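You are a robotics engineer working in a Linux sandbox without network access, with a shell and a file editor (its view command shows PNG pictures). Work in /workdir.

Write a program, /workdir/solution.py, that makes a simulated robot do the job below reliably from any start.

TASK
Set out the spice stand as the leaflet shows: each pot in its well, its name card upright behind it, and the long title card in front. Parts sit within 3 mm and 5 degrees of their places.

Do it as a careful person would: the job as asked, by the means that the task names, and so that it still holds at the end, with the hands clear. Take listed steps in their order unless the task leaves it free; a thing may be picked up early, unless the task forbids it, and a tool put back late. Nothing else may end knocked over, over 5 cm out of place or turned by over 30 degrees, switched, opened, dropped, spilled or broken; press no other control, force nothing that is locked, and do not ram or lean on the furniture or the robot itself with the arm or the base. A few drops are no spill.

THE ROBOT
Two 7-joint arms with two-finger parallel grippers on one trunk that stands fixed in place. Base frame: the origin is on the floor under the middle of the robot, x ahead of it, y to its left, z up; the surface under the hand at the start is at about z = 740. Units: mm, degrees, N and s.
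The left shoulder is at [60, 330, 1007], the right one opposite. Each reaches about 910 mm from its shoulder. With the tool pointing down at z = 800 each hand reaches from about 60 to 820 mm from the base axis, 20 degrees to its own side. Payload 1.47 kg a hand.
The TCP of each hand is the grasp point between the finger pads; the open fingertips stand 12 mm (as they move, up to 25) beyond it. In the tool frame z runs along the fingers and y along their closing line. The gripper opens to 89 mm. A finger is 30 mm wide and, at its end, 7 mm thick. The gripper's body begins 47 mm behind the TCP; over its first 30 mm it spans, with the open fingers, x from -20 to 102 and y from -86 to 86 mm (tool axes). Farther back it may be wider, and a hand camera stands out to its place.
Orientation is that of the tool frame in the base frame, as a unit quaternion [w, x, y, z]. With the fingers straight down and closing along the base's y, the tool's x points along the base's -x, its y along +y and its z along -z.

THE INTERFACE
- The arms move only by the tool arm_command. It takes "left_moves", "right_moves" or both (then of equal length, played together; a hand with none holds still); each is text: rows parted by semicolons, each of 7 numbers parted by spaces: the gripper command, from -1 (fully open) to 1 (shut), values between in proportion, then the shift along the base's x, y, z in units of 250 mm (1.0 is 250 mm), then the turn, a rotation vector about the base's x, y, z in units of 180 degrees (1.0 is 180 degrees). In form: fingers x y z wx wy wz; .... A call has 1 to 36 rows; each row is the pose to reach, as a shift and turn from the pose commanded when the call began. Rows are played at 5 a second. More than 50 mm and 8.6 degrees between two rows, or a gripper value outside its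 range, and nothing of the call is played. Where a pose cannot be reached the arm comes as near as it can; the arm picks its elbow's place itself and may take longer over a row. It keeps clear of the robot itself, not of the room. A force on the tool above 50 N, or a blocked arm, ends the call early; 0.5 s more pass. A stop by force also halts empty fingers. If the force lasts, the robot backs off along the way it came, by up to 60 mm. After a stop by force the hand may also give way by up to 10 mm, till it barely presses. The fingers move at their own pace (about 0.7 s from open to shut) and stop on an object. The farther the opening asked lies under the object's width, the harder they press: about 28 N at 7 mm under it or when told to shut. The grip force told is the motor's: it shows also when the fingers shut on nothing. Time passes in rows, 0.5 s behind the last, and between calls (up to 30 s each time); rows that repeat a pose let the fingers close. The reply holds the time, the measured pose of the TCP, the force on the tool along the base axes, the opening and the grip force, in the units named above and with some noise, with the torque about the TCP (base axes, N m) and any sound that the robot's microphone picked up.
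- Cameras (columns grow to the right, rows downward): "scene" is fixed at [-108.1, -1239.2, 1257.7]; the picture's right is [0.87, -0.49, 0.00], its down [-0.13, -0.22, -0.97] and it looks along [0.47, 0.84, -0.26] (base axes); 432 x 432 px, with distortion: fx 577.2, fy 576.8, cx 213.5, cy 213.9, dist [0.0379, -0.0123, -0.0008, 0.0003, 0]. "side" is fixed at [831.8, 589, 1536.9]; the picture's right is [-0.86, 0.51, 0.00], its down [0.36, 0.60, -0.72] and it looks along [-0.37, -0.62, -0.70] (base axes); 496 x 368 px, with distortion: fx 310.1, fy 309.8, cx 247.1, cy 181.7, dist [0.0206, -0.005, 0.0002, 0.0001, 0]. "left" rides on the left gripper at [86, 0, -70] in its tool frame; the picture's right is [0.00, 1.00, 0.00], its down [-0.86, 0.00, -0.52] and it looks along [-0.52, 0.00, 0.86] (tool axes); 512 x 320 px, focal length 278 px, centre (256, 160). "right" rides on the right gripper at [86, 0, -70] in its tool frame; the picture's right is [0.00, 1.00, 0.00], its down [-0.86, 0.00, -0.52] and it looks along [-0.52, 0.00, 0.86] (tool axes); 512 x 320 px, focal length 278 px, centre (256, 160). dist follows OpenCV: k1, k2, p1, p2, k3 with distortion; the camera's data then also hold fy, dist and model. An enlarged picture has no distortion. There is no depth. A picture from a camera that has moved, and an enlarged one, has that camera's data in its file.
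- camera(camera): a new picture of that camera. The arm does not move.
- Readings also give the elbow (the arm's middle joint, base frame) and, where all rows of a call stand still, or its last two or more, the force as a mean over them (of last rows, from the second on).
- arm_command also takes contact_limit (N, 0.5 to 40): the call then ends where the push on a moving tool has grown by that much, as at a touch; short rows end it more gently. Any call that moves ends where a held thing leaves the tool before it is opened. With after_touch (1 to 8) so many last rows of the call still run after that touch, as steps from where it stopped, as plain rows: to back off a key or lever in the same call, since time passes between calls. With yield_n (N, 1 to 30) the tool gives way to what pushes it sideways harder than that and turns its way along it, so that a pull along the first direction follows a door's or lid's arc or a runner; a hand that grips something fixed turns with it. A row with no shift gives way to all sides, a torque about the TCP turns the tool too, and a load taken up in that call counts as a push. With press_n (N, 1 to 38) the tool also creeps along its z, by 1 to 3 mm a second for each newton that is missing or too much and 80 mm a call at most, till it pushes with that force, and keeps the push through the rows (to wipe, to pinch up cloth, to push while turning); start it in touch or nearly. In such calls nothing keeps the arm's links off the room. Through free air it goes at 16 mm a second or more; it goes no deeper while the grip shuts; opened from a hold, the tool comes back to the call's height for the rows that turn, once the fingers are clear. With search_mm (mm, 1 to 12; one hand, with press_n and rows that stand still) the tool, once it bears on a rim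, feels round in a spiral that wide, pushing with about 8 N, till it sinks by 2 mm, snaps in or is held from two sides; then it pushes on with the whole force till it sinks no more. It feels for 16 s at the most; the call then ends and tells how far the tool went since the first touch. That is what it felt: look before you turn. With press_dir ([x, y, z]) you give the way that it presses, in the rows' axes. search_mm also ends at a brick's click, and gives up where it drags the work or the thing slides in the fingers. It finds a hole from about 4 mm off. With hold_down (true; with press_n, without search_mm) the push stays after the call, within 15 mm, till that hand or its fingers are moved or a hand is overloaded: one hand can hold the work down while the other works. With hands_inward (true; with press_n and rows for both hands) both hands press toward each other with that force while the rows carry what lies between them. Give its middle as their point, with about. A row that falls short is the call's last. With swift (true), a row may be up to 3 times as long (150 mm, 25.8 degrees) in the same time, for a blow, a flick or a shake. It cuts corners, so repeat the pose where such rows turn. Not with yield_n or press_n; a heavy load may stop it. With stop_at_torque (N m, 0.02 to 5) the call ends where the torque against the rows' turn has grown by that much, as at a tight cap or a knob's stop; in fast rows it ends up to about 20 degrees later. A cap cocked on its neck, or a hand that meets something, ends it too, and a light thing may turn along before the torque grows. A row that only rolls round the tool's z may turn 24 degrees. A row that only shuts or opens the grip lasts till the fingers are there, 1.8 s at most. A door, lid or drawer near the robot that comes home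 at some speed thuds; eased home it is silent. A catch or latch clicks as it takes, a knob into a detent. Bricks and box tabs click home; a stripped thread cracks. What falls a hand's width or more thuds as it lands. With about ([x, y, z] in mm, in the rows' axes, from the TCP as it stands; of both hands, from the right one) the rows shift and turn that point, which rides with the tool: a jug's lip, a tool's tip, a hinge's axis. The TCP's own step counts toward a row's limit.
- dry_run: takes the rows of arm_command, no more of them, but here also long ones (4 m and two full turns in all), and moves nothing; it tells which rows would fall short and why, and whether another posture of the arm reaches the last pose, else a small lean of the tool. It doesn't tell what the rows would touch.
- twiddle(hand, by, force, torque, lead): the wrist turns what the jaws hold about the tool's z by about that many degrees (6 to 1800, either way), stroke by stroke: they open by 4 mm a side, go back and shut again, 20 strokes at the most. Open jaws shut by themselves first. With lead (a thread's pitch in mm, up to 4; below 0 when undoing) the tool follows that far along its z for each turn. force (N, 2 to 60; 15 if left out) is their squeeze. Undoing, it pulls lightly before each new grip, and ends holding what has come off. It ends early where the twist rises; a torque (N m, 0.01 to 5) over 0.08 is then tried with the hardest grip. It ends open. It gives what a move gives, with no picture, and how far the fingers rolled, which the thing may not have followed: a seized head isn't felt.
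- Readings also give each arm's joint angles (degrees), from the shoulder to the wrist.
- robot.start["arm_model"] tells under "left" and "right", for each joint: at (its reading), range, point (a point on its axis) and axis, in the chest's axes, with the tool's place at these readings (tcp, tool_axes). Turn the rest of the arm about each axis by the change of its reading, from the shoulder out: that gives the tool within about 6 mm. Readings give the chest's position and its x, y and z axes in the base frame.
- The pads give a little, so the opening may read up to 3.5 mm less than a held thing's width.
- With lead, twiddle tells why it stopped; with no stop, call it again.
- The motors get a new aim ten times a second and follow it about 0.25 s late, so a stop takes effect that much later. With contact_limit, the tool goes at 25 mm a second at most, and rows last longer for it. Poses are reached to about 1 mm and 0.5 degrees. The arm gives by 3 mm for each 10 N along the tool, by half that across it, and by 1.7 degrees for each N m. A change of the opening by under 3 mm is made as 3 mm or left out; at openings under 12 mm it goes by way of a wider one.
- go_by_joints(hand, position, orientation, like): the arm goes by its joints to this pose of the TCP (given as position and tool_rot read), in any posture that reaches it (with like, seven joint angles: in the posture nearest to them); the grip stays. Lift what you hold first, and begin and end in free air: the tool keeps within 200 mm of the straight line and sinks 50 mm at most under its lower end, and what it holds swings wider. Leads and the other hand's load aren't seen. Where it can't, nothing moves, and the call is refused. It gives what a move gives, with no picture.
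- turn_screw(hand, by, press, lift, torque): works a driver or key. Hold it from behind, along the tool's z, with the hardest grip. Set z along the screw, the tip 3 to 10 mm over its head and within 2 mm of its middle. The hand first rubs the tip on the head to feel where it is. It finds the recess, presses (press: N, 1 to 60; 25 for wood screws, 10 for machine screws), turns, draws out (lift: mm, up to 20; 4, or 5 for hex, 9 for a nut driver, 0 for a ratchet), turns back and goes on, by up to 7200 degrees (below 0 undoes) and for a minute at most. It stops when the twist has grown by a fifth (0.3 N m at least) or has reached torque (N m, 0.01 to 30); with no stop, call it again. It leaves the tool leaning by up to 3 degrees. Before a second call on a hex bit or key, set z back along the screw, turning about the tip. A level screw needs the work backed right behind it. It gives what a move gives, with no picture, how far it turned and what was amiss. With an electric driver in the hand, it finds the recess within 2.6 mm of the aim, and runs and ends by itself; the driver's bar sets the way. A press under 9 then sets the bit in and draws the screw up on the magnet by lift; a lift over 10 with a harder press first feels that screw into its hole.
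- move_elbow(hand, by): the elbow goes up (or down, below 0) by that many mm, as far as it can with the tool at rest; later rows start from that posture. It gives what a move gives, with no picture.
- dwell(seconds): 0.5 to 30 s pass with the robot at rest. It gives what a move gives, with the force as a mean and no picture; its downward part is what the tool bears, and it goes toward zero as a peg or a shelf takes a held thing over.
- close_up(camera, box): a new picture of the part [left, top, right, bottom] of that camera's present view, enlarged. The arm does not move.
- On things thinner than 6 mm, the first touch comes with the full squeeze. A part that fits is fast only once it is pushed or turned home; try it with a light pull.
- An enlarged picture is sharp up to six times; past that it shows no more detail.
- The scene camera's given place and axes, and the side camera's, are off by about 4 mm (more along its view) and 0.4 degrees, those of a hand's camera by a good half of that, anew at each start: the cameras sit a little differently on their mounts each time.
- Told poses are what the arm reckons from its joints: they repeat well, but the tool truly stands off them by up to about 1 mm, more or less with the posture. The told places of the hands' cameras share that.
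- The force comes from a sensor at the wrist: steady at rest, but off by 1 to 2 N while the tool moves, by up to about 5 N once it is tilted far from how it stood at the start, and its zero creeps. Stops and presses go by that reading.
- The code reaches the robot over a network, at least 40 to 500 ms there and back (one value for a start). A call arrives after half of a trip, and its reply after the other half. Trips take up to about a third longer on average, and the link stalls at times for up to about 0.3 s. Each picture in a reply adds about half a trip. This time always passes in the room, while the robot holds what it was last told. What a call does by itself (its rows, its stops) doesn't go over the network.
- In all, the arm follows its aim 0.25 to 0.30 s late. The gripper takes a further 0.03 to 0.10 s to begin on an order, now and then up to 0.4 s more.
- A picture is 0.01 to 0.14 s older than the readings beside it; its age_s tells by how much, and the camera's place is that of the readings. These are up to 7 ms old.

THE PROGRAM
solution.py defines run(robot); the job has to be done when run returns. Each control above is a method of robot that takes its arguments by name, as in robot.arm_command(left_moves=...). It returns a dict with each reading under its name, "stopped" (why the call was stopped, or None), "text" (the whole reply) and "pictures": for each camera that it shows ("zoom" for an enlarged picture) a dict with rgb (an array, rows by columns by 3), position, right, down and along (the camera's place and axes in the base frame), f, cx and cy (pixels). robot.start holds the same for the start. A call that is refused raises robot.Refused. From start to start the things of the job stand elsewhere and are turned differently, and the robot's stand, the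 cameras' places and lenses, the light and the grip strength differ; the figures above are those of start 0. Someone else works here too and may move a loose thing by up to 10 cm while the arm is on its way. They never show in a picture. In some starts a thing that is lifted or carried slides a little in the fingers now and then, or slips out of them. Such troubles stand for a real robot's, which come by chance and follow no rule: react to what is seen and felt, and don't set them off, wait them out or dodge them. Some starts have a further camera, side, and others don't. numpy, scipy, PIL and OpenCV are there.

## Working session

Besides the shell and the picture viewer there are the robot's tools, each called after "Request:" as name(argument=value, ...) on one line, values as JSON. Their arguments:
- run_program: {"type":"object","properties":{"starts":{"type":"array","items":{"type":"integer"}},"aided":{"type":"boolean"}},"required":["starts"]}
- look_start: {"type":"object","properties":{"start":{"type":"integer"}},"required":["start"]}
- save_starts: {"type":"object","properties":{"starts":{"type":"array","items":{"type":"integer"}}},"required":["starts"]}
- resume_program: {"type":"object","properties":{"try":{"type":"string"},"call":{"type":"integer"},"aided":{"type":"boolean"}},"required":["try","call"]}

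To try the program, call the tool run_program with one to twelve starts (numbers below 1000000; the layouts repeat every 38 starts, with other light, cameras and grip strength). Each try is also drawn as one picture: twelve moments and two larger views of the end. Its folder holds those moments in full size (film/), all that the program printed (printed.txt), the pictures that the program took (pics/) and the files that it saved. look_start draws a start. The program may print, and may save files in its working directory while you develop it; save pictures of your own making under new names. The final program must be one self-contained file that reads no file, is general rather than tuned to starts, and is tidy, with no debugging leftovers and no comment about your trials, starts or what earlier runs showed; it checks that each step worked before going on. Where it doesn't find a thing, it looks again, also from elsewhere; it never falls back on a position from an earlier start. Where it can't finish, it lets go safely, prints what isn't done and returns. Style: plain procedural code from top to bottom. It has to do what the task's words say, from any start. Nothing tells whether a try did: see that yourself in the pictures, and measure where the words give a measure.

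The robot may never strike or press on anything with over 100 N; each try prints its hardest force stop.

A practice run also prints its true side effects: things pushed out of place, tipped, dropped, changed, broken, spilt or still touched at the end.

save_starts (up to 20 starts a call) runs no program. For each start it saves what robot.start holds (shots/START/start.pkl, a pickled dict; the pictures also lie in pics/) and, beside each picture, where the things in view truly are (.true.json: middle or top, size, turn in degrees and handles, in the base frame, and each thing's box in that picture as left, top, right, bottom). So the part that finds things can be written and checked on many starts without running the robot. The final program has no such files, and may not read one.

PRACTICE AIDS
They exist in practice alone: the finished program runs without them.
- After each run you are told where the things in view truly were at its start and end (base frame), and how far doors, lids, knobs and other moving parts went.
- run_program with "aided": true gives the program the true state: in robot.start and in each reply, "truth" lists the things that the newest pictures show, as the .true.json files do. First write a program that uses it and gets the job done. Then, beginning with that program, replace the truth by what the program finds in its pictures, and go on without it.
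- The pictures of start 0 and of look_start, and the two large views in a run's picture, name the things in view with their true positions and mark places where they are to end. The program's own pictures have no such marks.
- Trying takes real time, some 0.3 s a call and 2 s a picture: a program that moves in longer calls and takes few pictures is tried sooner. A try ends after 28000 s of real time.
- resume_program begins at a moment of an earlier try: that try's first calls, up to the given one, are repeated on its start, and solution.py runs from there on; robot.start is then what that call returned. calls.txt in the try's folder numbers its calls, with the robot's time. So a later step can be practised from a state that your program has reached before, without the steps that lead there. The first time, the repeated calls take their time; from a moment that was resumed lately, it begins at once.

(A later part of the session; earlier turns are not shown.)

View /workdir/v/a.png

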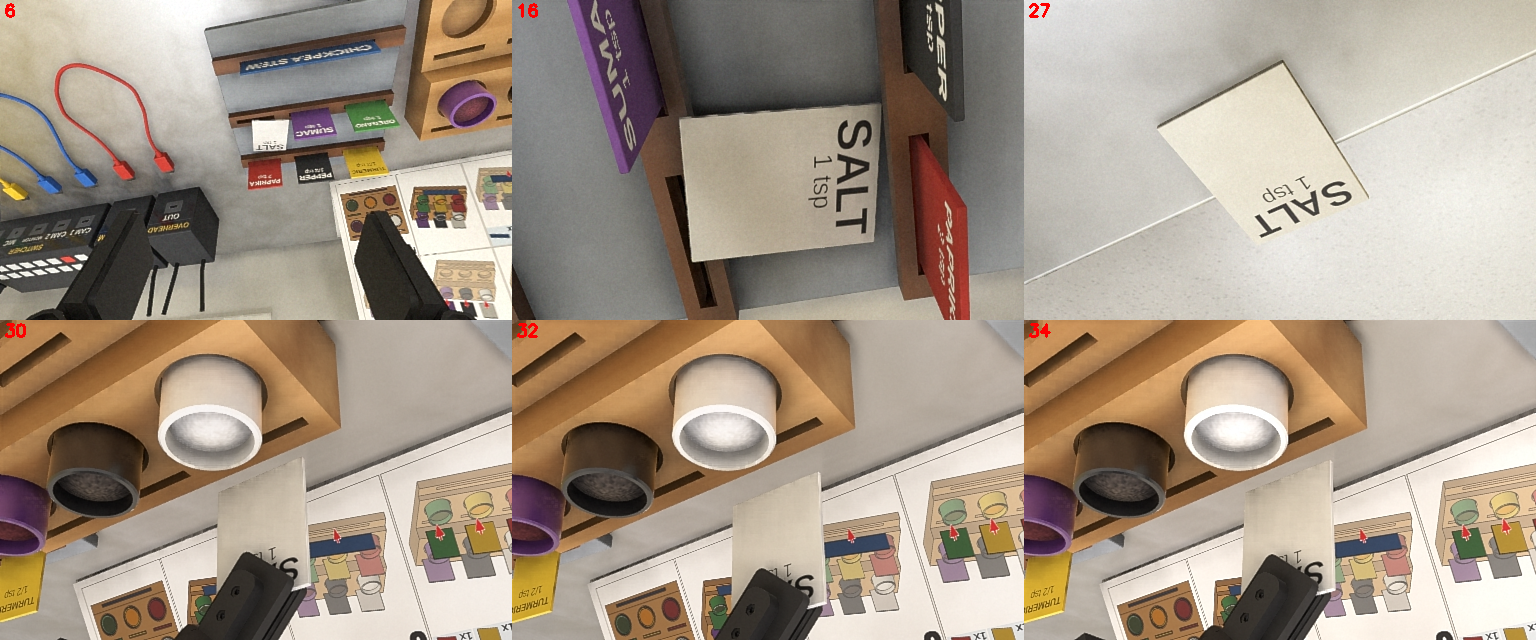

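```bash
cd /workdir && ls && wc -l src/*.py && cat build.sh && cat exp.py && cat ed.py
```

```text
__pycache__
build.sh
cols.pkl
core.py
dims.py
dv.py
e1.py
e10.py
e11.py
e12.py
e13.py
e14.py
e15.py
e2.py
e3.py
e4.py
e5.py
e6.py
e7.py
e8.py
e9.py
ed.py
efit.py
exp.py
final_1.py
judge.py
kin.py
lib0.py
lib1.py
mk6.sh
mont.py
p1.py
p2.py
p3.py
p4.py
p5.py
p6.py
p7.py
p8.py
p9.py
pics
prog.py
rect.py
runs
shots
solution.py
src
src_v1
src_v2
src_v3
src_v4
start0
t1.py
t10.py
t11.py
t12.py
t13.py
t14.py
t15.py
t16.py
t17.py
t2.py
t20.py
t3.py
t4.py
t5.py
t6.py
t7.py
t8.py
t9.py
tools_truth.py
v
x1.py
x10.py
x11.py
x12.py
x13.py
x14.py
x2.py
x3.py
x4.py
x5.py
x6.py
x7.py
x8.py
x9.py
  202 src/a_model.py
  268 src/b_vision.py
  234 src/c_motion.py
  198 src/d_find.py
  760 src/e_work.py
   98 src/z_dev.py
 1760 total
#!/bin/bash
cd /workdir; cat src/[a-e]_*.py > core.py
if [ "$1" = final ]; then cp core.py solution.py; else cat core.py src/z_dev.py > solution.py; fi
python3 -m py_compile solution.py && wc -l solution.py
"""python3 exp.py RUN VIEW tail.py : solution.py = core + saved state + tail"""
import sys,pickle,glob,numpy as np
run,n,tail=sys.argv[1:4]
d=pickle.load(open('runs/%s/v%03d.pkl'%(run,int(n)),'rb'))
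s=''.join(open(f).read() for f in sorted(glob.glob('src/[a-e]_*.py')))
if 'dev' in sys.argv: s+=open('src/z_dev.py').read()
s+='\nnp.set_printoptions(precision=2, suppress=True, linewidth=200)\ndef restore(robot):\n    ROBOT.update(robot=robot, readings=robot.start, drawn=np.zeros(2))\n'
s+='    POSE.update({k:np.array(v) for k,v in %r.items()})\n'%{k:v.tolist() for k,v in d['POSE'].items()}
s+='    MOUNT.update({k:np.array(v) for k,v in %r.items()})\n    CARRIER.update(%r)\n'%({k:v.tolist() for k,v in d['MOUNT'].items()},d['CARRIER'])
s+='''    for h in SHOULDER:
        AIM[h]=tool(h); OPENING[h]=width(h) if not load(h) else 30 if h=="left" else 0
def TR(name,r=None):
    t=(r or ROBOT["readings"]).get("truth",[]); t=t["things"] if isinstance(t,dict) else t
    name={"title card":"long title card","stand":"spice stand"}.get(name,name.replace(" card"," name card"))
    return next((x for x in t if x["name"]==name),{})
'''
s+=open(tail).read()
if 'dev' in sys.argv: s+="""
_x=run
def run(robot):
    import sys
    out=sys.stdout; sys.stdout=open("log.txt","w")
    try: _x(robot)
    except Exception: print(_tb.format_exc()[-600:])
    finally:
        sys.stdout.close(); sys.stdout=out
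        print("".join(l for l in open("log.txt") if not l.lstrip()[:1].isdigit()))
"""
open('solution.py','w').write(s)
import re
def sub(f,a,b):
    s=open(f).read(); assert a in s,(f,a); open(f,'w').write(s.replace(a,b))
def subdef(f,name,new):
    s=open(f).read(); i=s.index('def %s('%name); m=re.search(r'\n\n\n(?=\S)',s[i:]); j=i+m.start() if m else len(s.rstrip('\n'))
    open(f,'w').write(s[:i]+new.strip('\n')+s[j:] if new else s[:i]+s[j+3:])
A,B,C,D,W,Z=['src/'+n+'.py' for n in('a_model','b_vision','c_motion','d_find','e_work','z_dev')]
```

```bash
cd /workdir && cat src/a_model.py src/b_vision.py
```

```text
"""Set out the spice stand as its leaflet shows.

The left hand sets the pots. The right hand sets the cards while the left
hand's camera watches them. Poses are 4 x 4 matrices in the base frame, in mm.
"""
import itertools

import cv2
import numpy as np
from numpy.linalg import inv, norm
from scipy.optimize import least_squares, linear_sum_assignment
from scipy.spatial.transform import Rotation

# ------------------------------------------------------------------ the job

# The leaflet's rows, from left to right as seen from the stand's front.
BACK_ROW = ("salt", "pepper", "sumac")
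FRONT_ROW = ("paprika", "turmeric", "oregano")
COLOURS = {"salt": (180, 175, 170), "pepper": (62, 60, 58), "sumac": (105, 65, 115),
           "paprika": (155, 62, 55), "turmeric": (175, 142, 55), "oregano": (78, 118, 68),
           "title": (55, 90, 135), "wood": (170, 125, 80)}
POTS = [spice + " pot" for spice in BACK_ROW + FRONT_ROW]
CARDS = [spice + " card" for spice in BACK_ROW + FRONT_ROW] + ["title card"]
STEPS = POTS[:3] + CARDS[:3] + POTS[3:] + CARDS[3:]

# A thing's frame: origin under its middle, x to the right, y to the back, z up.
TABLE = 740.0
BOARD = 12.0
TIERS = ((-96, -74, 19), (-74, 11, 30), (11, 96, 56))  # front, back, height
WELLS = [(x, y, z) for y, z in ((42, 56), (-43, 30)) for x in (-74, 0, 74)]
SLOTS = [(x, y + 39, z) for x, y, z in WELLS] + [(0, -87, 19)]
RACK_SLOTS = [(x, y, 24) for y in (80, 0) for x in (-72, 0, 72)] + [(0, -80, 24)]
DEPTH = 13.0  # of wells and slots
POT_RADIUS, POT_HEIGHT = 22.5, 38.0
CARD_SIZE = {name: (150, 38) if name == "title card" else (50, 66) for name in CARDS}
CARD_THICKNESS = 2.3

SHOULDER = {"left": np.array([60.0, 330.0, 1007.0]), "right": np.array([60.0, -330.0, 1007.0])}
FULLY_OPEN = 88.8

ROBOT = {}    # the robot and its last readings
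AIM = {}      # the pose that each hand was last sent to
OPENING = {}  # the opening that each hand was last asked for
MOUNT = {}    # how each hand's camera truly sits, from where it is said to
POSE = {}     # where each thing was last seen
CARRIER = {}  # what a thing rides on: the stand, the rack or a hand
LOST = {}     # where each missing part was last


class Trouble(Exception):
    """A step did not go as it should."""


# ----------------------------------------------------------------- geometry

def at(x=0.0, y=0.0, z=0.0, rx=0.0, ry=0.0, rz=0.0):
    """A pose from a shift and a rotation vector in degrees."""
    pose = np.eye(4)
    pose[:3, :3] = cv2.Rodrigues(np.radians([float(rx), ry, rz]))[0]
    pose[:3, 3] = x, y, z
    return pose


def parts(pose):
    """The six numbers from which at() makes this pose."""
    return np.r_[pose[:3, 3], Rotation.from_matrix(pose[:3, :3]).as_rotvec(degrees=True)]


def heading(vector):
    return np.degrees(np.arctan2(vector[1], vector[0]))


def placed(pose, points):
    return np.asarray(points, float) @ pose[:3, :3].T + pose[:3, 3]


def placed_edges(pose, edges):
    return np.c_[placed(pose, edges[:, :3]), edges[:, 3:] @ pose[:3, :3].T]


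def line(a, b, spacing=3.0):
    """Edge samples (point, tangent) between two corners."""
    a, b = np.array(a, float), np.array(b, float)
    length = norm(b - a)
    steps = np.linspace(1.2, length - 1.2, max(3, int(length / spacing)))
    return np.c_[a + np.outer(steps / length, b - a), np.tile((b - a) / length, (len(steps), 1))]


def rectangle(x, y, z, half_x, half_y, spacing=3.0):
    corners = [(x + i * half_x, y + j * half_y, z) for i, j in ((-1, -1), (1, -1), (1, 1), (-1, 1))]
    return np.vstack([line(corners[k - 1], corners[k], spacing) for k in range(4)])


def circle(x, y, z, radius, count=40):
    c, s = np.cos(np.arange(count) * 2 * np.pi / count), np.sin(np.arange(count) * 2 * np.pi / count)
    return np.c_[x + radius * c, y + radius * s, z + 0 * c, -s, c, 0 * c]


def block(xs, ys, zs, turn=0.0):
    """A box, as its pose and half sizes, from its limits."""
    limits = np.array([xs, ys, zs], float)
    return at(rz=turn) @ at(*limits.mean(1)), np.abs(np.diff(limits)[:, 0]) / 2


def build_shapes():
    """The edges that each thing shows, and the boxes that it fills."""
    edges, boxes = {}, {}
    stand = [line((-111, 96, 56), (111, 96, 56), 4)]
    for front, back, z in TIERS:
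        stand += [line((-111, front, z), (111, front, z), 4)]
        stand += [line((x, front, z), (x, back, z)) for x in (-111, 111)]
    for x, y, z in WELLS:
        stand += [circle(x, y, z, 25.5), circle(x, y, z - 2, 23.5)]
    stand += [rectangle(*slot, CARD_SIZE[name][0] / 2 + 1.3, 3.2) for slot, name in zip(SLOTS, CARDS)]
    edges["stand"] = np.vstack(stand)
    boxes["stand"] = [block((-111, 111), (front, back), (0, z)) for front, back, z in TIERS]

    rack = [rectangle(0, y, 24, 108, 9) for y in (-80, 0, 80)] + [rectangle(0, 0, BOARD, 110, 120, 6)]
    rack += [rectangle(*slot, CARD_SIZE[name][0] / 2 + 1.3, 3) for slot, name in zip(RACK_SLOTS, CARDS)]
    edges["rack"] = np.vstack(rack)
    boxes["rack"] = [block((-110, 110), (-120, 120), (0, BOARD))]
    boxes["rack"] += [block((-108, 108), (y - 9, y + 9), (BOARD, 24)) for y in (-80, 0, 80)]

    edges["pot board"] = rectangle(0, 0, BOARD, 85, 120)
    boxes["pot board"] = [block((-85, 85), (-120, 120), (0, BOARD))]

    for name in POTS:
        edges[name] = np.vstack([circle(0, 0, POT_HEIGHT - 1, POT_RADIUS), circle(0, 0, POT_HEIGHT, 19.5),
                                 circle(0, 0, 1.7, POT_RADIUS)])
        boxes[name] = [block((-21.5, 21.5), (-5.8, 5.8), (0, POT_HEIGHT), turn) for turn in range(0, 180, 30)]
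    for name, (length, height) in CARD_SIZE.items():
        faces = [rectangle(0, height / 2, z * CARD_THICKNESS / 2, length / 2, height / 2, 2) for z in (-1, 1)]
        edges[name] = placed_edges(at(rx=90), np.vstack(faces))
        boxes[name] = [block((-length / 2, length / 2), (-CARD_THICKNESS / 2, CARD_THICKNESS / 2), (0, height))]
    return edges, boxes


EDGES, BOXES = build_shapes()
SEAT = {name: at(x, y, z - DEPTH) for name, (x, y, z) in zip(POTS + CARDS, WELLS + SLOTS)}
DOWN = at(ry=180)
MIDDLE = {name: at(z=(POT_HEIGHT if name in POTS else CARD_SIZE[name][1]) / 2) for name in STEPS}
TABLE_TOP = block((0, 1200), (-900, 900), (0, TABLE))


def fingertip(opening):
    """How far the fingertips stand beyond the TCP at this opening."""
    return np.interp(opening, (30, 45, 62, 75, FULLY_OPEN), (24.4, 23.3, 21, 17.5, 12))


def hand_boxes(opening):
    """The fingers, the gripper's body, the wrist and the camera, in the tool frame."""
    tip, gap = fingertip(opening), opening / 2
    boxes = []
    for side in (-1, 1):
        boxes += [block((-15, 15), (side * gap, side * (gap + 7)), (tip - 42, tip)),
                  block((-15, 15), (side * gap, side * (gap + 13)), (tip - 42, tip - 9)),
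                  block((-15, 15), (side * gap, side * (gap + 20)), (-47, tip - 42)),
                  block((-12, 12), (side * gap, side * (55 + 0.7 * gap)), (-77, tip - 58))]
    return boxes + [block((-20, 20), (-55, 55), (-77, -47)), block((-42, 42), (-55, 55), (-290, -77)),
                    block((42, 102), (-24, 24), (-110, -47))]


def things(*leave_out):
    """The boxes of all known things, in the base frame."""
    return [(POSE[name] @ pose, half) for name in BOXES if name in POSE and name not in leave_out
            for pose, half in BOXES[name]]


def in_boxes(points, boxes):
    """The points in each box's own frame, and the boxes' half sizes."""
    poses, halves = (np.array(column) for column in zip(*boxes))
    return (np.atleast_2d(points) - poses[:, None, :3, 3]) @ poses[:, :3, :3], halves[:, None]


def hidden(points, eye, boxes, margin):
    """Which points have a box between them and the eye."""
    start, half = in_boxes(points, boxes)
    ray = in_boxes(eye, boxes)[0] - start + 1e-9
    a, b = (-half - margin - start) / ray, (half + margin - start) / ray
    enter, leave = np.minimum(a, b).max(2).clip(0), np.maximum(a, b).min(2)
    return ((enter < leave) & (leave < 1)).any(0)


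def skin(boxes, spacing=9.0):
    """Points along the edges of the boxes."""
    points = []
    for pose, half in boxes:
        axes = [np.linspace(-h, h, min(12, 2 + int(2 * h / spacing))) for h in half]
        grid = np.array(list(itertools.product(*axes)))
        points.append(placed(pose, grid[(np.abs(grid) > half - 1e-6).sum(1) >= 2]))
    return np.vstack(points)


def gaps(points, boxes):
    """The distance from each point to the nearest box; negative inside one."""
    local, half = in_boxes(points, boxes)
    outside = np.abs(local) - half
    return (norm(outside.clip(0), axis=2) + outside.max(2).clip(None, 0)).min(0)


def clearance(points, boxes):
    return gaps(points, boxes).min()


# ------------------------------------------------------------------- vision

FLAT = (9, 9, 0, 0, 0, 5)  # spreads for a thing that stands on the table
UPRIGHT = (9, 9, 0, 0, 0, 0)  # the same for a round one
TUMBLED = (12, 12, 12, 15, 15, 0)  # for a round one that may lie in any way
STREWN = (12, 12, 12, 15, 15, 15)  # the same for a card
OVERTURNED = at(z=POT_HEIGHT, rx=180)
SURE = 0.62  # the least agreement at which a thing counts as seen


def make_view(picture, hand, hands):
    """A picture with its camera's pose; hands are the boxes that may block it."""
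    u, _, v = np.linalg.svd(np.array([picture["right"], picture["down"], picture["along"]]).T)
    pose = at(*picture["position"])
    pose[:3, :3] = u @ v
    image = cv2.GaussianBlur(np.log(np.asarray(picture["rgb"], np.float32) + 25), (0, 0), 0.8)
    return {"hand": hand, "pose": pose, "image": image, "hands": hands, "f": picture["f"],
            "centre": np.array([picture["cx"], picture["cy"]]), "size": np.array(image.shape[1::-1])}


def camera_pose(view):
    return view["pose"] @ MOUNT[view["hand"]]


def pixels(view, camera, points):
    local = (points - camera[:3, 3]) @ camera[:3, :3]
    return local[..., :2] / local[..., 2:].clip(1) * view["f"] + view["centre"]


def sample(view, spots):
    spots = (spots - 0.5).clip(-9, 9999).astype(np.float32)
    return cv2.remap(view["image"], spots[..., 0], spots[..., 1], cv2.INTER_LINEAR,
                     borderMode=cv2.BORDER_REPLICATE)


def in_sight(view, name, pose, points):
    """Which of a thing's points (in its own frame) the view shows."""
    camera = camera_pose(view)
    points, eye = placed(pose, points), camera[:3, 3]
    spots = pixels(view, camera, points)
    seen = (spots > 4).all(1) & (spots < view["size"] - 4).all(1)
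    toward = (eye - points) / norm(eye - points, axis=1)[:, None]
    own = [(pose @ box, half) for box, half in BOXES[name]]
    seen &= ~hidden(points + toward * (4.5 if name == "stand" else 0.3), eye, own, -0.05)
    return seen & ~hidden(points + toward * 3, eye, things(name) + view["hands"], 0.8)


def outline(view, name, pose):
    """The thing's edges that the view shows; for a pot, with the two flanks of its wall."""
    edges = EDGES[name]
    if name in POTS:
        eye = placed(inv(pose), camera_pose(view)[:3, 3])
        span = np.degrees(np.arccos(POT_RADIUS / max(POT_RADIUS, norm(eye[:2]))))
        flank = line((POT_RADIUS, 0, 2), (POT_RADIUS, 0, POT_HEIGHT - 1), 4 / max(0.01, norm(eye[:2]) / norm(eye)))
        edges = np.vstack([edges] + [placed_edges(at(rz=heading(eye) + turn), flank) for turn in (-span, span)])
    return edges[in_sight(view, name, pose, edges[:, :3])]


def projected(view, camera, pose, edges):
    """Where edge samples fall in the picture, and their normals there."""
    edges = placed_edges(pose, edges)
    spots = pixels(view, camera, edges[:, :3])
    along = pixels(view, camera, edges[:, :3] + 0.1 * edges[:, 3:]) - spots
    return spots, along[:, ::-1] * (1, -1) / (norm(along, axis=1)[:, None] + 1e-9)


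def nearest_edges(view, spots, normals, radius):
    """The offset along each normal to a near, clear edge, and that edge's strength."""
    steps = np.arange(-radius - 1.5, radius + 1.51, 0.5)
    across = spots[:, None] + steps[:, None] * normals[:, None]
    along = normals[:, None, ::-1] * (1, -1)
    profile = sum(sample(view, across + k * along) for k in (-1.5, 0, 1.5)) / 3
    slope = norm(profile[:, 2:] - profile[:, :-2], axis=2)
    before, here, after, steps = slope[:, :-2], slope[:, 1:-1], slope[:, 2:], steps[2:-2]
    merit = (here >= before) * (here > after) * here.clip(0, 0.15) * np.exp(-(steps / radius) ** 2)
    best = np.arange(len(spots)), merit.argmax(1)
    curve = np.minimum(before - 2 * here + after, -1e-9)[best]
    offset = steps[best[1]] + (0.25 * (before - after)[best] / curve).clip(-0.5, 0.5)
    return offset, here[best] * (merit[best] > 0)


def agreement(view, camera, pose, edges):
    """How well the picture bears out these edges: near 0 by chance, at most 1."""
    spots, normals = projected(view, camera, pose, edges)
    steps = 0.7 * np.stack([normals, normals[:, ::-1] * (1, -1)], 1)
    change = ((sample(view, spots[:, None] + steps) - sample(view, spots[:, None] - steps)) ** 2).sum(2)
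    return float(np.mean((change[:, 0] - change[:, 1]) / (change.sum(1) + 0.04 ** 2)))


def fit(view, name, guess, spreads, play=2.5):
    """The thing's pose fitted to the picture's edges, and its agreement.

    spreads tell how far the guess may be off along and about its own axes.
    """
    camera, free = camera_pose(view), np.flatnonzero(spreads)
    prior, values = np.array(spreads, float)[free] ** -2, np.zeros(6)
    for stage, share in enumerate((1, 0.8, 0.6, 0.4, 0.25, 0, 0)):
        pose = guess @ at(*values)
        if stage in (0, 3):
            edges = outline(view, name, pose)
        if len(edges) < 20:
            return guess, 0.0
        radius = max(2.0, share * play * view["f"] / norm(pose[:3, 3] - camera[:3, 3]))
        spots, normals = projected(view, camera, pose, edges)
        offsets, strengths = nearest_edges(view, spots, normals, radius)
        weights = (strengths / 0.1).clip(0, 1) * (strengths > 0.015)
        nudged = [pixels(view, camera, placed(guess @ at(*(values + 1e-3 * unit)), edges[:, :3]))
                  for unit in np.eye(6)[free]]
        slopes, step = ((np.array(nudged) - spots) * normals).sum(2) / 1e-3, np.zeros(len(free))
        for _ in range(6):
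            weighted = slopes * weights / (1 + ((step @ slopes - offsets) / (radius / 4)) ** 2)
            step = np.linalg.solve(weighted @ slopes.T + np.diag(prior), weighted @ offsets - prior * values[free])
        values[free] += step
    return guess @ at(*values), agreement(view, camera, guess @ at(*values), edges)


def sweep(view, pose, edges, reach, turns, count=1, cell=1.5):
    """The best matches of the edges when slid in the pose's x-y plane and turned about its z."""
    size = cv2.getOptimalDFTSize(int(2 * (reach + norm(edges[:, :2], axis=1).max()) / cell) + 8)
    x, y = np.meshgrid(*[(np.arange(size) - size // 2) * cell] * 2)
    levels, fields = np.round(edges[:, 2], 1), {}
    for z in np.unique(levels):
        spots = pixels(view, camera_pose(view), placed(pose, np.stack([x, y, z + 0 * x], -1)))
        plan = cv2.GaussianBlur(sample(view, spots), (0, 0), 0.7)
        down, across = np.gradient(plan, axis=(0, 1))
        field = ((across + 1j * down) ** 2).sum(2)
        inside = (spots > 3).all(2) & (spots < view["size"] - 3).all(2)
        fields[z] = np.fft.fft2((inside * field / (np.abs(field) + 0.025 ** 2)).astype(np.complex64))
    best, best_turn = np.full(x.shape, -np.inf), np.zeros(x.shape)
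    for turn in turns:
        turned, total = placed_edges(at(rz=turn), edges), 0
        cells = np.round(turned[:, :2] / cell).astype(int)
        for z, field in fields.items():
            stamp, on = np.zeros(x.shape, np.complex64), levels == z
            np.add.at(stamp, (cells[on, 1], cells[on, 0]), -(turned[on, 3] + 1j * turned[on, 4]) ** 2)
            total = total + field * np.fft.fft2(stamp).conj()
        score = np.fft.ifft2(total).real
        best_turn[score > best] = turn
        best = np.maximum(best, score)
    best[np.hypot(x, y) > reach] = -np.inf
    found = []
    for _ in range(count):
        peak = np.unravel_index(best.argmax(), best.shape)
        found.append(pose @ at(x[peak], y[peak], rz=best_turn[peak]))
        best[np.hypot(x - x[peak], y - y[peak]) < min(12, reach / 4)] = -np.inf
    return found


def best_fit(view, name, guesses, spreads, play=2.5):
    return max((fit(view, name, guess, spreads, play) for guess in guesses), key=lambda result: result[1])


def fit_in_slot(view, name, slot):
    """A card that stands in this slot, upright or leaning, and its agreement."""
    return best_fit(view, name, [slot @ at(rx=lean) for lean in (0, -6, 6)], (1.2, 0.5, 0.7, 1.5, 0.7, 0.2))


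def fit_askew(view, name, guesses, spreads):
    """A card that may have slid and turned in its own plane from one of these poses, and its agreement."""
    face = at(z=CARD_SIZE[name][1] / 2, rx=90)
    edges = placed_edges(inv(face), EDGES[name])
    slid = [pose @ inv(face) for guess in guesses
            for pose in sweep(view, guess @ face, edges, 25, np.arange(-30, 31, 1.5), 2, 1)]
    return best_fit(view, name, guesses + slid, spreads)


def fit_in_well(view, name, well):
    """A pot that stands in this well, upright or jammed askew, and its agreement."""
    askew = [well @ at(z=4, rz=turn) @ MIDDLE[name] @ at(ry=18) @ inv(MIDDLE[name]) for turn in range(0, 360, 45)]
    fits = [fit(view, name, well, (2, 2, 1, 1, 1, 0), 3), best_fit(view, name, askew, (3, 3, 2, 4, 4, 0), 3)]
    return max(fits, key=lambda result: result[1])


def stood_up(pose):
    """The pose that a part has once it leans neither forward nor back."""
    level = np.cross((0, 1, 0), pose[2, :3])
    return pose @ at(0, 0, 0, *-np.degrees(np.arcsin(pose[2, 1])) * level / norm(level))


def leans(pose):
    return abs(pose[2, 1]) > np.sin(np.radians(2.2))


def colour_misfit(view, name, pose):
    """How far the colour of a pot or card at this pose is from each spice's; None if unseen."""
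    if name in POTS:
        points = np.vstack([circle(0, 0, POT_HEIGHT, 20.7), circle(0, 0, 28, POT_RADIUS)])[:, :3]
    else:
        points = np.vstack([EDGES[name][:, :3] * (k, 1, k) + (0, 0, (1 - k) * 0.6 * CARD_SIZE[name][1])
                            for k in (0.88, 0.7)])
    points = points[in_sight(view, name, pose, points)]
    if len(points) < 10:
        return None
    seen = np.median(sample(view, pixels(view, camera_pose(view), placed(pose, points))[None])[0], axis=0)
    differences = {spice: seen - np.log(np.add(rgb, 25)) for spice, rgb in COLOURS.items()}
    return {spice: norm(d - 0.8 * d.mean()) for spice, d in differences.items()}


def has_colour(view, name, pose):
    misfit = colour_misfit(view, name, pose)
    return misfit is not None and misfit[name.split()[0]] < min(misfit.values()) + 0.12


def blobs(view, name, around, reach, count):
    """Points, level with a given one, before what has a pot's size and this one's colour."""
    camera = camera_pose(view)
    x, y = (grid.ravel() for grid in np.meshgrid(*[np.arange(-reach, reach + 1, 4)] * 2))
    centres = around + np.c_[x, y, 0 * x]
    across = np.cross(centres - camera[:3, 3], camera[:3, 0])
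    axes = np.stack([across, np.cross(centres - camera[:3, 3], across)], 1)
    spokes = circle(0, 0, 0, 1, 16)[:, :2] @ (axes / norm(axes, axis=2, keepdims=True))
    spots = [pixels(view, camera, centres[:, None] + radius * spokes) for radius in (7, 13, *range(16, 35, 3))]
    rings = np.array([sample(view, ring) for ring in spots])
    bounded = (norm(np.diff(rings[2:], axis=0), axis=3).max(0) / 0.2).clip(0, 1).mean(1)
    difference = rings[:2] - np.log(np.add(COLOURS[name.split()[0]], 25))
    misfit = norm(difference - 0.8 * difference.mean(3, keepdims=True), axis=3).clip(0.1, 0.5).mean((0, 2))
    score = np.where(((spots[1] > 0) & (spots[1] < view["size"])).all((1, 2)), bounded - 3 * misfit, -9)
    for _ in range(count):
        best = centres[score.argmax()]
        score[norm(centres - best, axis=1) < 30] = -9
        yield best


def shades(view, pose, points):
    return sample(view, pixels(view, camera_pose(view), placed(pose, points))[None])[0].mean(1)


def pot_way_up(view, name, pose):
    """A pot's pose with its plain, shut end as the bottom, and its agreement."""
    eye = camera_pose(view)[:3, 3]
    if placed(inv(pose), eye)[2] < POT_HEIGHT / 2:
        pose = pose @ OVERTURNED
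    end = np.vstack([circle(0, 0, POT_HEIGHT, radius) for radius in (4, 10, 14, 17)])[:, :3]
    seen, ray = shades(view, pose, end), placed(pose, (0, 0, POT_HEIGHT)) - eye
    if np.median(np.abs(seen - end @ np.linalg.lstsq(end, seen, rcond=None)[0])) < 0.03:
        pose = pose @ OVERTURNED
    return best_fit(view, name, [at(*share * ray) @ pose for share in (0, -0.06, -0.12, 0.06, 0.12)], TUMBLED)


def card_way_up(view, name, pose):
    """A card's pose with its printed end as the top, and its agreement."""
    length, height = CARD_SIZE[name]
    text = list(itertools.product(np.linspace(-0.3, 0.3, 30) * length, [0], np.linspace(0.62, 0.88, 10) * height))
    ways = pose, pose @ at(z=height, ry=180)
    return fit(view, name, max(ways, key=lambda way: np.abs(np.diff(shades(view, way, text))).mean()), STREWN)


def fit_tumbled(view, name, centre):
    """A part in any attitude about this point, and its agreement."""
    if name in POTS:
        attitudes, turns = [at(ry=tilt) for tilt in range(6, 180, 12)], range(0, 360, 10)
    else:
        attitudes = [at(ry=tilt) @ at(rz=turn) @ at(rx=90) for tilt in (20, 36, 48, 58) for turn in range(0, 180, 30)]
        turns = np.arange(0, 360, 400 / max(CARD_SIZE[name]))
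    eye, guesses = camera_pose(view)[:3, 3], []
    x, y, z = eye - centre
    facing = at(*eye, rz=heading((x, y))) @ at(ry=heading((z, np.hypot(x, y))))
    for distance, attitude in itertools.product(norm(eye - centre) + np.arange(-44, 45, 22), attitudes):
        plane, attitude = facing @ at(z=-distance), attitude @ inv(MIDDLE[name])
        edges = placed_edges(attitude, outline(view, name, plane @ attitude))
        edges[:, :2] *= distance / (distance - edges[:, 2:3])
        edges[:, 2::3] = 0
        if len(edges):
            guesses += [pose @ attitude for pose in sweep(view, plane, edges, 26, turns, 1, 2)]
    pose, _ = best_fit(view, name, guesses or [at(*centre)], TUMBLED if name in POTS else STREWN)
    return (pot_way_up if name in POTS else card_way_up)(view, name, pose)
```

```bash
cd /workdir && cat src/c_motion.py src/d_find.py
```

```text
# ------------------------------------------------------------------- motion

SAG = 20  # room kept under a carried part, which may slide down in the fingers


def other(hand):
    return "left" if hand == "right" else "right"


def hand_for(name):
    return "left" if name in POTS else "right"


def nearer_hand(point):
    return "left" if point[1] > -60 else "right"


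def tool(hand):
    """The measured pose of a hand's TCP."""
    w, x, y, z = ROBOT["readings"][hand + "_tool_rot"]
    pose = at(*ROBOT["readings"][hand + "_position"])
    pose[:3, :3] = Rotation.from_quat([x, y, z, w]).as_matrix()
    return pose


def width(hand):
    return ROBOT["readings"][hand + "_width"]


def solid(hand):
    return [(tool(hand) @ pose, half) for pose, half in hand_boxes(width(hand))]


def load(hand):
    return [name for name, carrier in CARRIER.items() if carrier == hand]


def holds(hand, name):
    """Whether the part keeps the fingers apart."""
    return width(hand) > (35 if name in POTS else CARD_THICKNESS / 2)


def lose(name):
    CARRIER.pop(name, None)
    LOST[name] = POSE.pop(name, LOST.get(name))


def carry_along(carrier, old, new):
    for name in load(carrier):
        POSE[name] = new @ inv(old) @ POSE[name]


def from_shoulder(hand, pose):
    """From the shoulder to the wrist, in the base frame and in the tool's."""
    span = pose[:3, 3] - 247 * pose[:3, 2] - SHOULDER[hand]
    return span, span @ pose[:3, :3]


def slack(hand, pose):
    """How far the arm is from full stretch."""
    x, y, z = from_shoulder(hand, pose)[1]
    return 648.8 - np.hypot(z, np.hypot(x, y) - 76)


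def roll(hand, pose):
    """The last joint's angle; it cannot pass 0 = 360, where the camera faces the shoulder."""
    return heading(from_shoulder(hand, pose)[1] * (-1, -1, 1)) % 360


def bend(hand, pose):
    """About how far the tool is bent off the forearm, with the elbow up."""
    x, y, z = span = from_shoulder(hand, pose)[0]
    droop = np.degrees(np.arccos(np.clip((norm(span) ** 2 + 34400) / (702 * norm(span)), -1, 1)))
    forearm = at(rz=heading((x, y))) @ at(ry=droop - heading((np.hypot(x, y), z)))
    return np.degrees(np.arccos(np.clip(forearm[:3, 0] @ pose[:3, 2], -1, 1)))


def strain(hand, pose):
    """A cost for poses that are hard on the arm, or that bring its camera near what stands behind the work."""
    spare, turn = slack(hand, pose), 180 - abs(roll(hand, pose) - 180)
    cost = max(0, 32 - spare) ** 2 / 12 + 20 * max(0, 4 - spare) + max(0, 35 - turn) ** 2 / 10
    cost += max(0, 50 - bend(hand, pose)) ** 2 / 10
    return cost + 30 * max(0, pose[0, 0] - 0.3) * (pose[0, 3] > 520)


def eased(hand, pose):
    """The pose, leaned outward as far as is needed to reach it with ease."""
    x, y, _ = pose[:3, 3] - SHOULDER[hand]
    for lean in range(30):
        leaned = at(*pose[:3, 3], *np.array([y, -x, 0]) * lean / np.hypot(x, y)) @ at(*-pose[:3, 3]) @ pose
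        if slack(hand, leaned) >= 14:
            break
    return leaned


def path(hand, start, goal, step):
    """Poses along the straight way to the goal, turning the way that the last joint allows."""
    axis = np.cross(start[:3, 2], goal[:3, 2])
    swing = axis / (norm(axis) + 1e-12) * np.degrees(np.arctan2(norm(axis), start[:3, 2] @ goal[:3, 2]))
    twist = heading((inv(at(0, 0, 0, *swing) @ start) @ goal)[:, 0])
    first = roll(hand, start)
    measured = 180 + ROBOT["readings"][hand + "_joint angles"][6] * (1 if hand == "left" else -1)
    if abs(measured - first) > 330:
        first += 360 * np.sign(measured - first)
    wanted = first - roll(hand, goal) + heading(from_shoulder(hand, start)[0]) - heading(from_shoulder(hand, goal)[0])
    twist += 360 * round((wanted - twist) / 360)
    shift = goal[:3, 3] - start[:3, 3]
    count = int(np.ceil(max(1, norm(shift) / step, (abs(twist) + norm(swing)) / min(8, step / 3))))
    return [at(*(start[:3, 3] + k * shift), *k * swing) @ at(*-start[:3, 3]) @ start @ at(rz=k * twist)
            for k in np.arange(1, count + 1) / count]


def move(hand, *goals, opening=None, step=35, still=1, limit=None, press=None):
    """Go straight from goal to goal. With a force limit, returns whether the hand touched.

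    With press, the hand bears on what is under it with that force, and follows its height.
    """
    OPENING[hand] = OPENING[hand] if opening is None else opening
    poses, fingers = [], np.clip(1 - 2 * OPENING[hand] / FULLY_OPEN, -1, 1)
    for start, goal in zip((AIM[hand],) + goals, goals):
        poses += poses[-1:] + path(hand, start, goal, step)
    poses += (poses[-1:] or [AIM[hand]]) * still
    while poses:
        now, poses, before = poses[:30], poses[30:], tool(hand)
        rows = [np.r_[fingers, (pose - AIM[hand])[:3, 3] / 250, parts(pose @ inv(AIM[hand]))[3:] / 180]
                for pose in now]
        arguments = {hand + "_moves": ";".join(" ".join("%.6f" % value for value in row) for row in rows)}
        if limit:
            arguments["contact_limit"] = limit
        if press:
            arguments["press_n"] = press
        ROBOT["readings"] = ROBOT["robot"].arm_command(**arguments)
        carry_along(hand, before, tool(hand))
        if press:
            now, poses = ([raised(pose, (tool(hand) - now[-1])[2, 3]) for pose in rest] for rest in (now, poses))
        stopped, miss = ROBOT["readings"]["stopped"], parts(inv(now[-1]) @ tool(hand))
        for name in load(hand):
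            if not holds(hand, name):
                AIM[hand] = tool(hand)
                lose(name)
                raise Trouble("the %s slipped out of the fingers" % name)
        AIM[hand] = now[-1]
        if stopped or (not limit and (norm(miss[:3]) > 1.8 or norm(miss[3:]) > 1.2)):
            AIM[hand] = tool(hand)
        elif still > 1 and not poses and not limit:  # keeps the tally of aims from drifting off
            AIM[hand] = now[-1] @ at(*0.2 * miss)
        if stopped and limit:
            return True
        if stopped or norm(miss[:3]) > (18 if limit else 8) or norm(miss[3:]) > 4:
            AIM[hand] = tool(hand)
            raise Trouble("the %s arm was stopped: %s" % (hand, stopped or "it fell short"))
    return False


def set_fingers(hand, opening):
    move(hand, opening=opening, still=3)


def raised(pose, by):
    return at(z=by) @ pose


def backed(pose, by):
    """A hand's pose drawn upward as steeply as it can be with each finger kept in its own plane."""
    up = np.array([0, 0, 1]) - pose[2, 1] * pose[:3, 1]
    return at(*by * up / norm(up)) @ pose


def travel(hand, goal, opening=None):
    """Go to the goal, over everything that stands between, and no higher than that."""
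    if abs(ROBOT["readings"][hand + "_joint angles"][0]) > 100:
        park(hand)
    start, widest = AIM[hand], max(width(hand), opening or 0)
    carried = [(inv(tool(hand)) @ raised(POSE[name], -sag) @ pose, half)
               for name in load(hand) for pose, half in BOXES[name] for sag in (0, SAG)]
    points = skin(hand_boxes(widest) + carried)
    obstacles = things(*load(hand)) + [TABLE_TOP]
    if norm(parts(inv(start) @ goal)) < 1.5 and opening in (None, OPENING[hand]):
        return
    for height in np.arange(min(start[2, 3], goal[2, 3]), 1200, 4):
        first, last = (eased(hand, raised(pose, max(0, height - pose[2, 3]))) for pose in (start, goal))
        if all(clearance(placed(pose, points), obstacles) > 9 for pose in [first] + path(hand, first, last, 15)):
            break
    if first[2, 3] > start[2, 3] + 1:
        move(hand, first, step=20, still=0)
    arrives = last[2, 3] < goal[2, 3] + 1
    move(hand, last, opening=opening, step=25 if load(hand) else 40, still=3 if arrives else 0)
    if not np.allclose(last, goal, atol=0.01):
        move(hand, goal, step=15, still=3)


def park(hand):
    """Put a hand out of the way, with its arm's joints unwound."""
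    side = 1 if hand == "left" else -1
    goal = at(560, 480 * side, 1020, rz=75 * side) @ DOWN
    natural = np.array([-17, 12, 0, 88, 0, 80, (roll(hand, goal) - 180) * side])
    if norm((AIM[hand] - goal)[:3, 3]) < 5:
        return
    if AIM[hand][2, 3] < 950:
        move(hand, eased(hand, raised(AIM[hand], 955 - AIM[hand][2, 3])), step=20, still=0)
    x, y, z, w = Rotation.from_matrix(goal[:3, :3]).as_quat().tolist()
    before = tool(hand)
    try:
        ROBOT["readings"] = ROBOT["robot"].go_by_joints(hand=hand, position=goal[:3, 3].tolist(),
                                                        orientation=[w, x, y, z], like=natural.tolist())
    except ROBOT["robot"].Refused:
        return move(hand, goal)
    carry_along(hand, before, tool(hand))
    AIM[hand] = goal if norm((tool(hand) - goal)[:3, 3]) < 5 else tool(hand)


def viewpoint(hand, target, bearing, slant, distance):
    """A hand's pose, in easy reach, whose camera has the target in view above the fingertips."""
    pose = at(*target, rz=bearing) @ at(ry=-slant) @ at(z=distance, ry=21) @ DOWN @ at(-86, 0, 70)
    x, y, _ = target - SHOULDER[hand]
    for lean in range(0, 50, 2):
        leaned = at(*target, *np.array([y, -x, 0]) * lean / np.hypot(x, y)) @ at(*-target) @ pose
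        if slack(hand, leaned) > 30:
            break
    return leaned


def take_view(hand, point=None, span=None):
    """A new picture of a hand's camera; with a point, enlarged to span mm around it."""
    blockers = solid("left") + solid("right")
    if point is None:
        return make_view(ROBOT["robot"].camera(camera=hand)["pictures"][hand], hand, blockers)
    local = placed(inv(tool(hand) @ at(86, 0, -70) @ at(ry=-31.2) @ at(rz=90)), point)
    size = np.array([8, 5]) * int(np.clip(span * 278 / local[2] / 8, 12, 64))
    corner = (local[:2] / local[2] * 278 + (256, 160) - size / 2).clip(0, (512, 320) - size).astype(int)
    reply = ROBOT["robot"].close_up(camera=hand, box=[*corner.tolist(), *(corner + size).tolist()])
    return make_view(reply["pictures"]["zoom"], hand, blockers)


# ----------------------------------------------------------- finding things

def note(name, pose):
    """Record where a thing is, with all that rides on it."""
    carry_along(name, POSE.get(name, pose), pose)
    POSE[name] = pose


def overviews(hand, around, shifts=((0, 0), (0, 130), (0, -130), (-130, 0), (60, 0))):
    """Views of the table, first at a spot and then about it, each with the place that it shows."""
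    for dx, dy in shifts:
        park(other(hand))
        spot = at(around[0] + dx, around[1] + dy, TABLE)
        bearings = np.arange(0, 70, 5) * (1 if hand == "left" else -1)
        poses = [viewpoint(hand, spot[:3, 3], bearing, 33, 400) for bearing in bearings]
        travel(hand, next((pose for pose in poses if strain(hand, pose) < 3), poses[-1]),
               None if load(hand) else FULLY_OPEN)
        yield take_view(hand), spot


def follow(view, name, reach=10, least=SURE):
    """Find the stand or a board again near where it was; returns whether it is there."""
    guesses = [POSE[name]] + sweep(view, POSE[name], EDGES[name], reach, (-2, 0, 2))
    pose, quality = best_fit(view, name, guesses, FLAT)
    if quality > least:
        note(name, pose)
    return quality > least


def find_stand(hand, around):
    for view, spot in overviews(hand, around):
        pose, quality = best_fit(view, "stand", sweep(view, spot, EDGES["stand"], 220, range(0, 360, 2), 3, 2), FLAT)
        if quality > 0.75 or (quality > SURE and load("stand")):
            if "stand" not in POSE or norm((pose - POSE["stand"])[:2, 3]) > 15:
                ROBOT["home"] = pose
            note("stand", pose)
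            return view
    raise Trouble("the stand was not found")


def calibrate(hand, around):
    """Find the stand, and from three sides of it how the hand's camera sits on its mount."""
    side = 1 if hand == "left" else -1
    for _ in range(3):
        views = [find_stand(hand, around)]
        stand = POSE["stand"]
        for bearing in (80 * side, -95 * side):
            travel(hand, viewpoint(hand, placed(stand, (0, 0, 35)), bearing, 21, 240))
            views.append(take_view(hand))
        seen = [best_fit(view, "stand", sweep(view, stand, EDGES["stand"], 16, (-1, 0, 1), 2), (9, 9, 5, 1, 1, 3))
                for view in views]

        def misfit(values):
            truly = inv(stand @ at(values[6], values[7], rz=values[8]))
            each = [parts(truly @ view["pose"] @ at(*values[:6]) @ inv(camera_pose(view)) @ pose)
                    for view, (pose, _) in zip(views, seen)]
            return np.r_[(each / np.repeat((0.4, 0.1), 3)).ravel(), values[:6] / np.repeat((2.5, 0.22), 3)]

        result = least_squares(misfit, np.zeros(9))
        if min(quality for _, quality in seen) > SURE and np.abs(result.fun).max() < 6:
            MOUNT[hand] = at(*result.x[:6])
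            note("stand", stand @ at(result.x[6], result.x[7], rz=result.x[8]))
            return
    raise Trouble("the views of the stand do not agree")


def floor_under(pose):
    """The height at which a pot would stand at this place."""
    if "pot board" not in POSE:
        return TABLE + BOARD
    boards = [(POSE[name] @ BOXES[name][0][0], BOXES[name][0][1]) for name in ("pot board", "rack") if name in POSE]
    return TABLE + BOARD * (clearance(np.r_[pose[:2, 3], TABLE + 1], boards) < 8)


def spot_pots(view, spot, names, reach):
    """Look for these pots standing on a board or on the table; returns the poses found."""
    rim, found, poses = EDGES[POTS[0]][EDGES[POTS[0]][:, 2] > 30], [], []
    known = {name: POSE.pop(name) for name in names if name in POSE}
    for height in (TABLE + BOARD, TABLE):
        for guess in sweep(view, at(spot[0, 3], spot[1, 3], height), rim, reach, [0], 14):
            if floor_under(guess) == height and clearance(placed(guess, (0, 0, 16)), things()) > 15:
                found.append(fit(view, names[0], guess, UPRIGHT))
    for pose, quality in sorted(found, key=lambda result: -result[1]):
        if quality > SURE and all(norm(pose[:2, 3] - kept[:2, 3]) > 40 for kept in poses):
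            poses.append(pose)
    misfits = [colour_misfit(view, names[0], pose) for pose in poses]
    POSE.update(known)
    costs = np.array([[misfit[name.split()[0]] - min(misfit.values()) if misfit else 1 for misfit in misfits]
                      for name in names])
    return {names[i]: poses[j] for i, j in zip(*linear_sum_assignment(costs)) if costs[i, j] < 0.12}


def find_pots(around):
    """Find the pots' board and all pots that are not yet in the stand; returns those not found."""
    missing = [name for name in POTS if name not in CARRIER]
    for view, spot in overviews("left", around):
        if "pot board" not in POSE or not follow(view, "pot board", least=0.4):
            last = POSE.pop("pot board", None)
            found = spot_pots(view, spot, missing, 260)
            POSE.update(found)
            middle = at(*np.mean([pose[:2, 3] for pose in found.values()], axis=0), TABLE) if found else spot
            guesses = sweep(view, middle, EDGES["pot board"], 110, np.arange(0, 180, 1.5), 3, 2)
            pose, quality = best_fit(view, "pot board", guesses, FLAT)
            if quality > 0.4 or last is not None:
                POSE["pot board"] = pose if quality > 0.4 else last
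        found = spot_pots(view, spot, missing, 260)
        POSE.update(found)
        missing = [name for name in missing if name not in found]
        if not missing:
            break
    return missing


def find_cards(around):
    """Find the rack, and which card stands in which of its slots."""
    for view, spot in overviews("right", around):
        waiting = [name for name in CARDS if CARRIER.get(name, "rack") == "rack" and name not in LOST]
        slots = [at(x, y, BOARD) for x, y, _ in RACK_SLOTS]
        tops = [placed_edges(slot, EDGES[name][EDGES[name][:, 2] > CARD_SIZE[name][1] - 0.1])
                for slot, name in zip(slots, CARDS)]
        guess, = sweep(view, spot, np.vstack([EDGES["rack"]] + tops), 220, range(0, 360, 2), 1, 2)
        note("rack", guess)
        for name in waiting:
            if name not in POSE:
                POSE[name], CARRIER[name] = guess @ slots[CARDS.index(name)], "rack"
        if not follow(view, "rack"):
            continue
        for name in waiting:
            del POSE[name]
        costs = np.ones((len(waiting), len(slots)))
        for j, (slot, shape) in enumerate(zip(slots, CARDS)):
            misfit = colour_misfit(view, shape, POSE["rack"] @ slot)
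            for i, name in enumerate(waiting):
                if misfit and CARD_SIZE[name] == CARD_SIZE[shape]:
                    costs[i, j] = 0 if name == "title card" else misfit[name.split()[0]] - min(misfit.values())
        pairs = list(zip(*linear_sum_assignment(costs)))
        POSE.update({waiting[i]: POSE["rack"] @ slots[j] for i, j in pairs})
        if all(costs[pair] < 0.12 for pair in pairs):
            return
    raise Trouble("the cards were not all found in their rack")


def examine(name, pose):
    """Look closely at what may be a fallen part, till two views agree; returns its pose, or None."""
    hand, rays, seen = nearer_hand(pose[:3, 3]), [], []
    axis, least_height = (2, 14) if name in POTS else (1, -4)
    park(other(hand))
    for _ in range(5):
        centre, options = (pose @ MIDDLE[name])[:3, 3], []
        for bearing, slant in itertools.product(range(-150, 151, 15), (20, 38)):
            goal = viewpoint(hand, centre, bearing, slant, 240)
            eye = placed(goal, (86, 0, -70))
            ray = (eye - centre) / norm(eye - centre)
            cost = strain(hand, goal) + norm((goal - AIM[hand])[:3, 3]) / 40
            cost += 40 * abs(abs(ray @ pose[:3, axis]) - 0.7) + 20 * sum(ray @ used > 0.95 for used in rays)
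            cost += 40 * hidden(centre + 25 * ray, eye, things(), 12)[0]
            options.append((cost, goal, ray))
        _, goal, ray = min(options, key=lambda option: option[0])
        travel(hand, goal, FULLY_OPEN)
        rays.append(ray)
        view = take_view(hand, centre, 190)
        fitted, quality = fit_tumbled(view, name, next(blobs(view, name, centre, 36, 1)))
        middle = (fitted @ MIDDLE[name])[:3, 3]
        has_room = middle[2] > TABLE + least_height and clearance(middle, things()) > -4
        if quality > SURE and has_room and has_colour(view, name, fitted):
            pose = fitted
            if any(norm((pose - last)[:3, 3]) < 7 and pose[:3, 2] @ last[:3, 2] > 0.97 for last in seen):
                return pose
            seen.append(pose)
        elif len(rays) >= 3 and not seen:
            break
    return None


def glimpses(name, around, shifts):
    """Poses at which the overviews show something like this part."""
    level = (0, 0, 48 if name in POTS else 25)
    for view, spot in overviews(hand_for(name), around, shifts):
        found = [fit_tumbled(view, name, centre) for centre in blobs(view, name, placed(spot, level), 300, 3)]
        for pose, quality in sorted(found, key=lambda result: -result[1]):
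            on_table = -20 < (pose @ MIDDLE[name])[2, 3] - TABLE < 130
            if on_table and quality > (0.5 if has_colour(view, name, pose) else 0.7):
                yield pose


def find_fallen(name):
    """Find a part wherever it has come to rest, and in whatever attitude."""
    x, y, z = LOST[name][:3, 3]
    for suspect in itertools.chain([LOST[name]] if z < TABLE + 50 else [],
                                   glimpses(name, (x, y), [(0, 0), (0, 120), (0, -120)]),
                                   [POSE["stand"] @ at(side, 130) for side in (-74, 0, 74)],
                                   glimpses(name, (0, y), itertools.product((420, 700), (0, 260, -260)))):
        pose = examine(name, suspect)
        if pose is not None:
            return pose
    raise Trouble("the %s was not found" % name)
```

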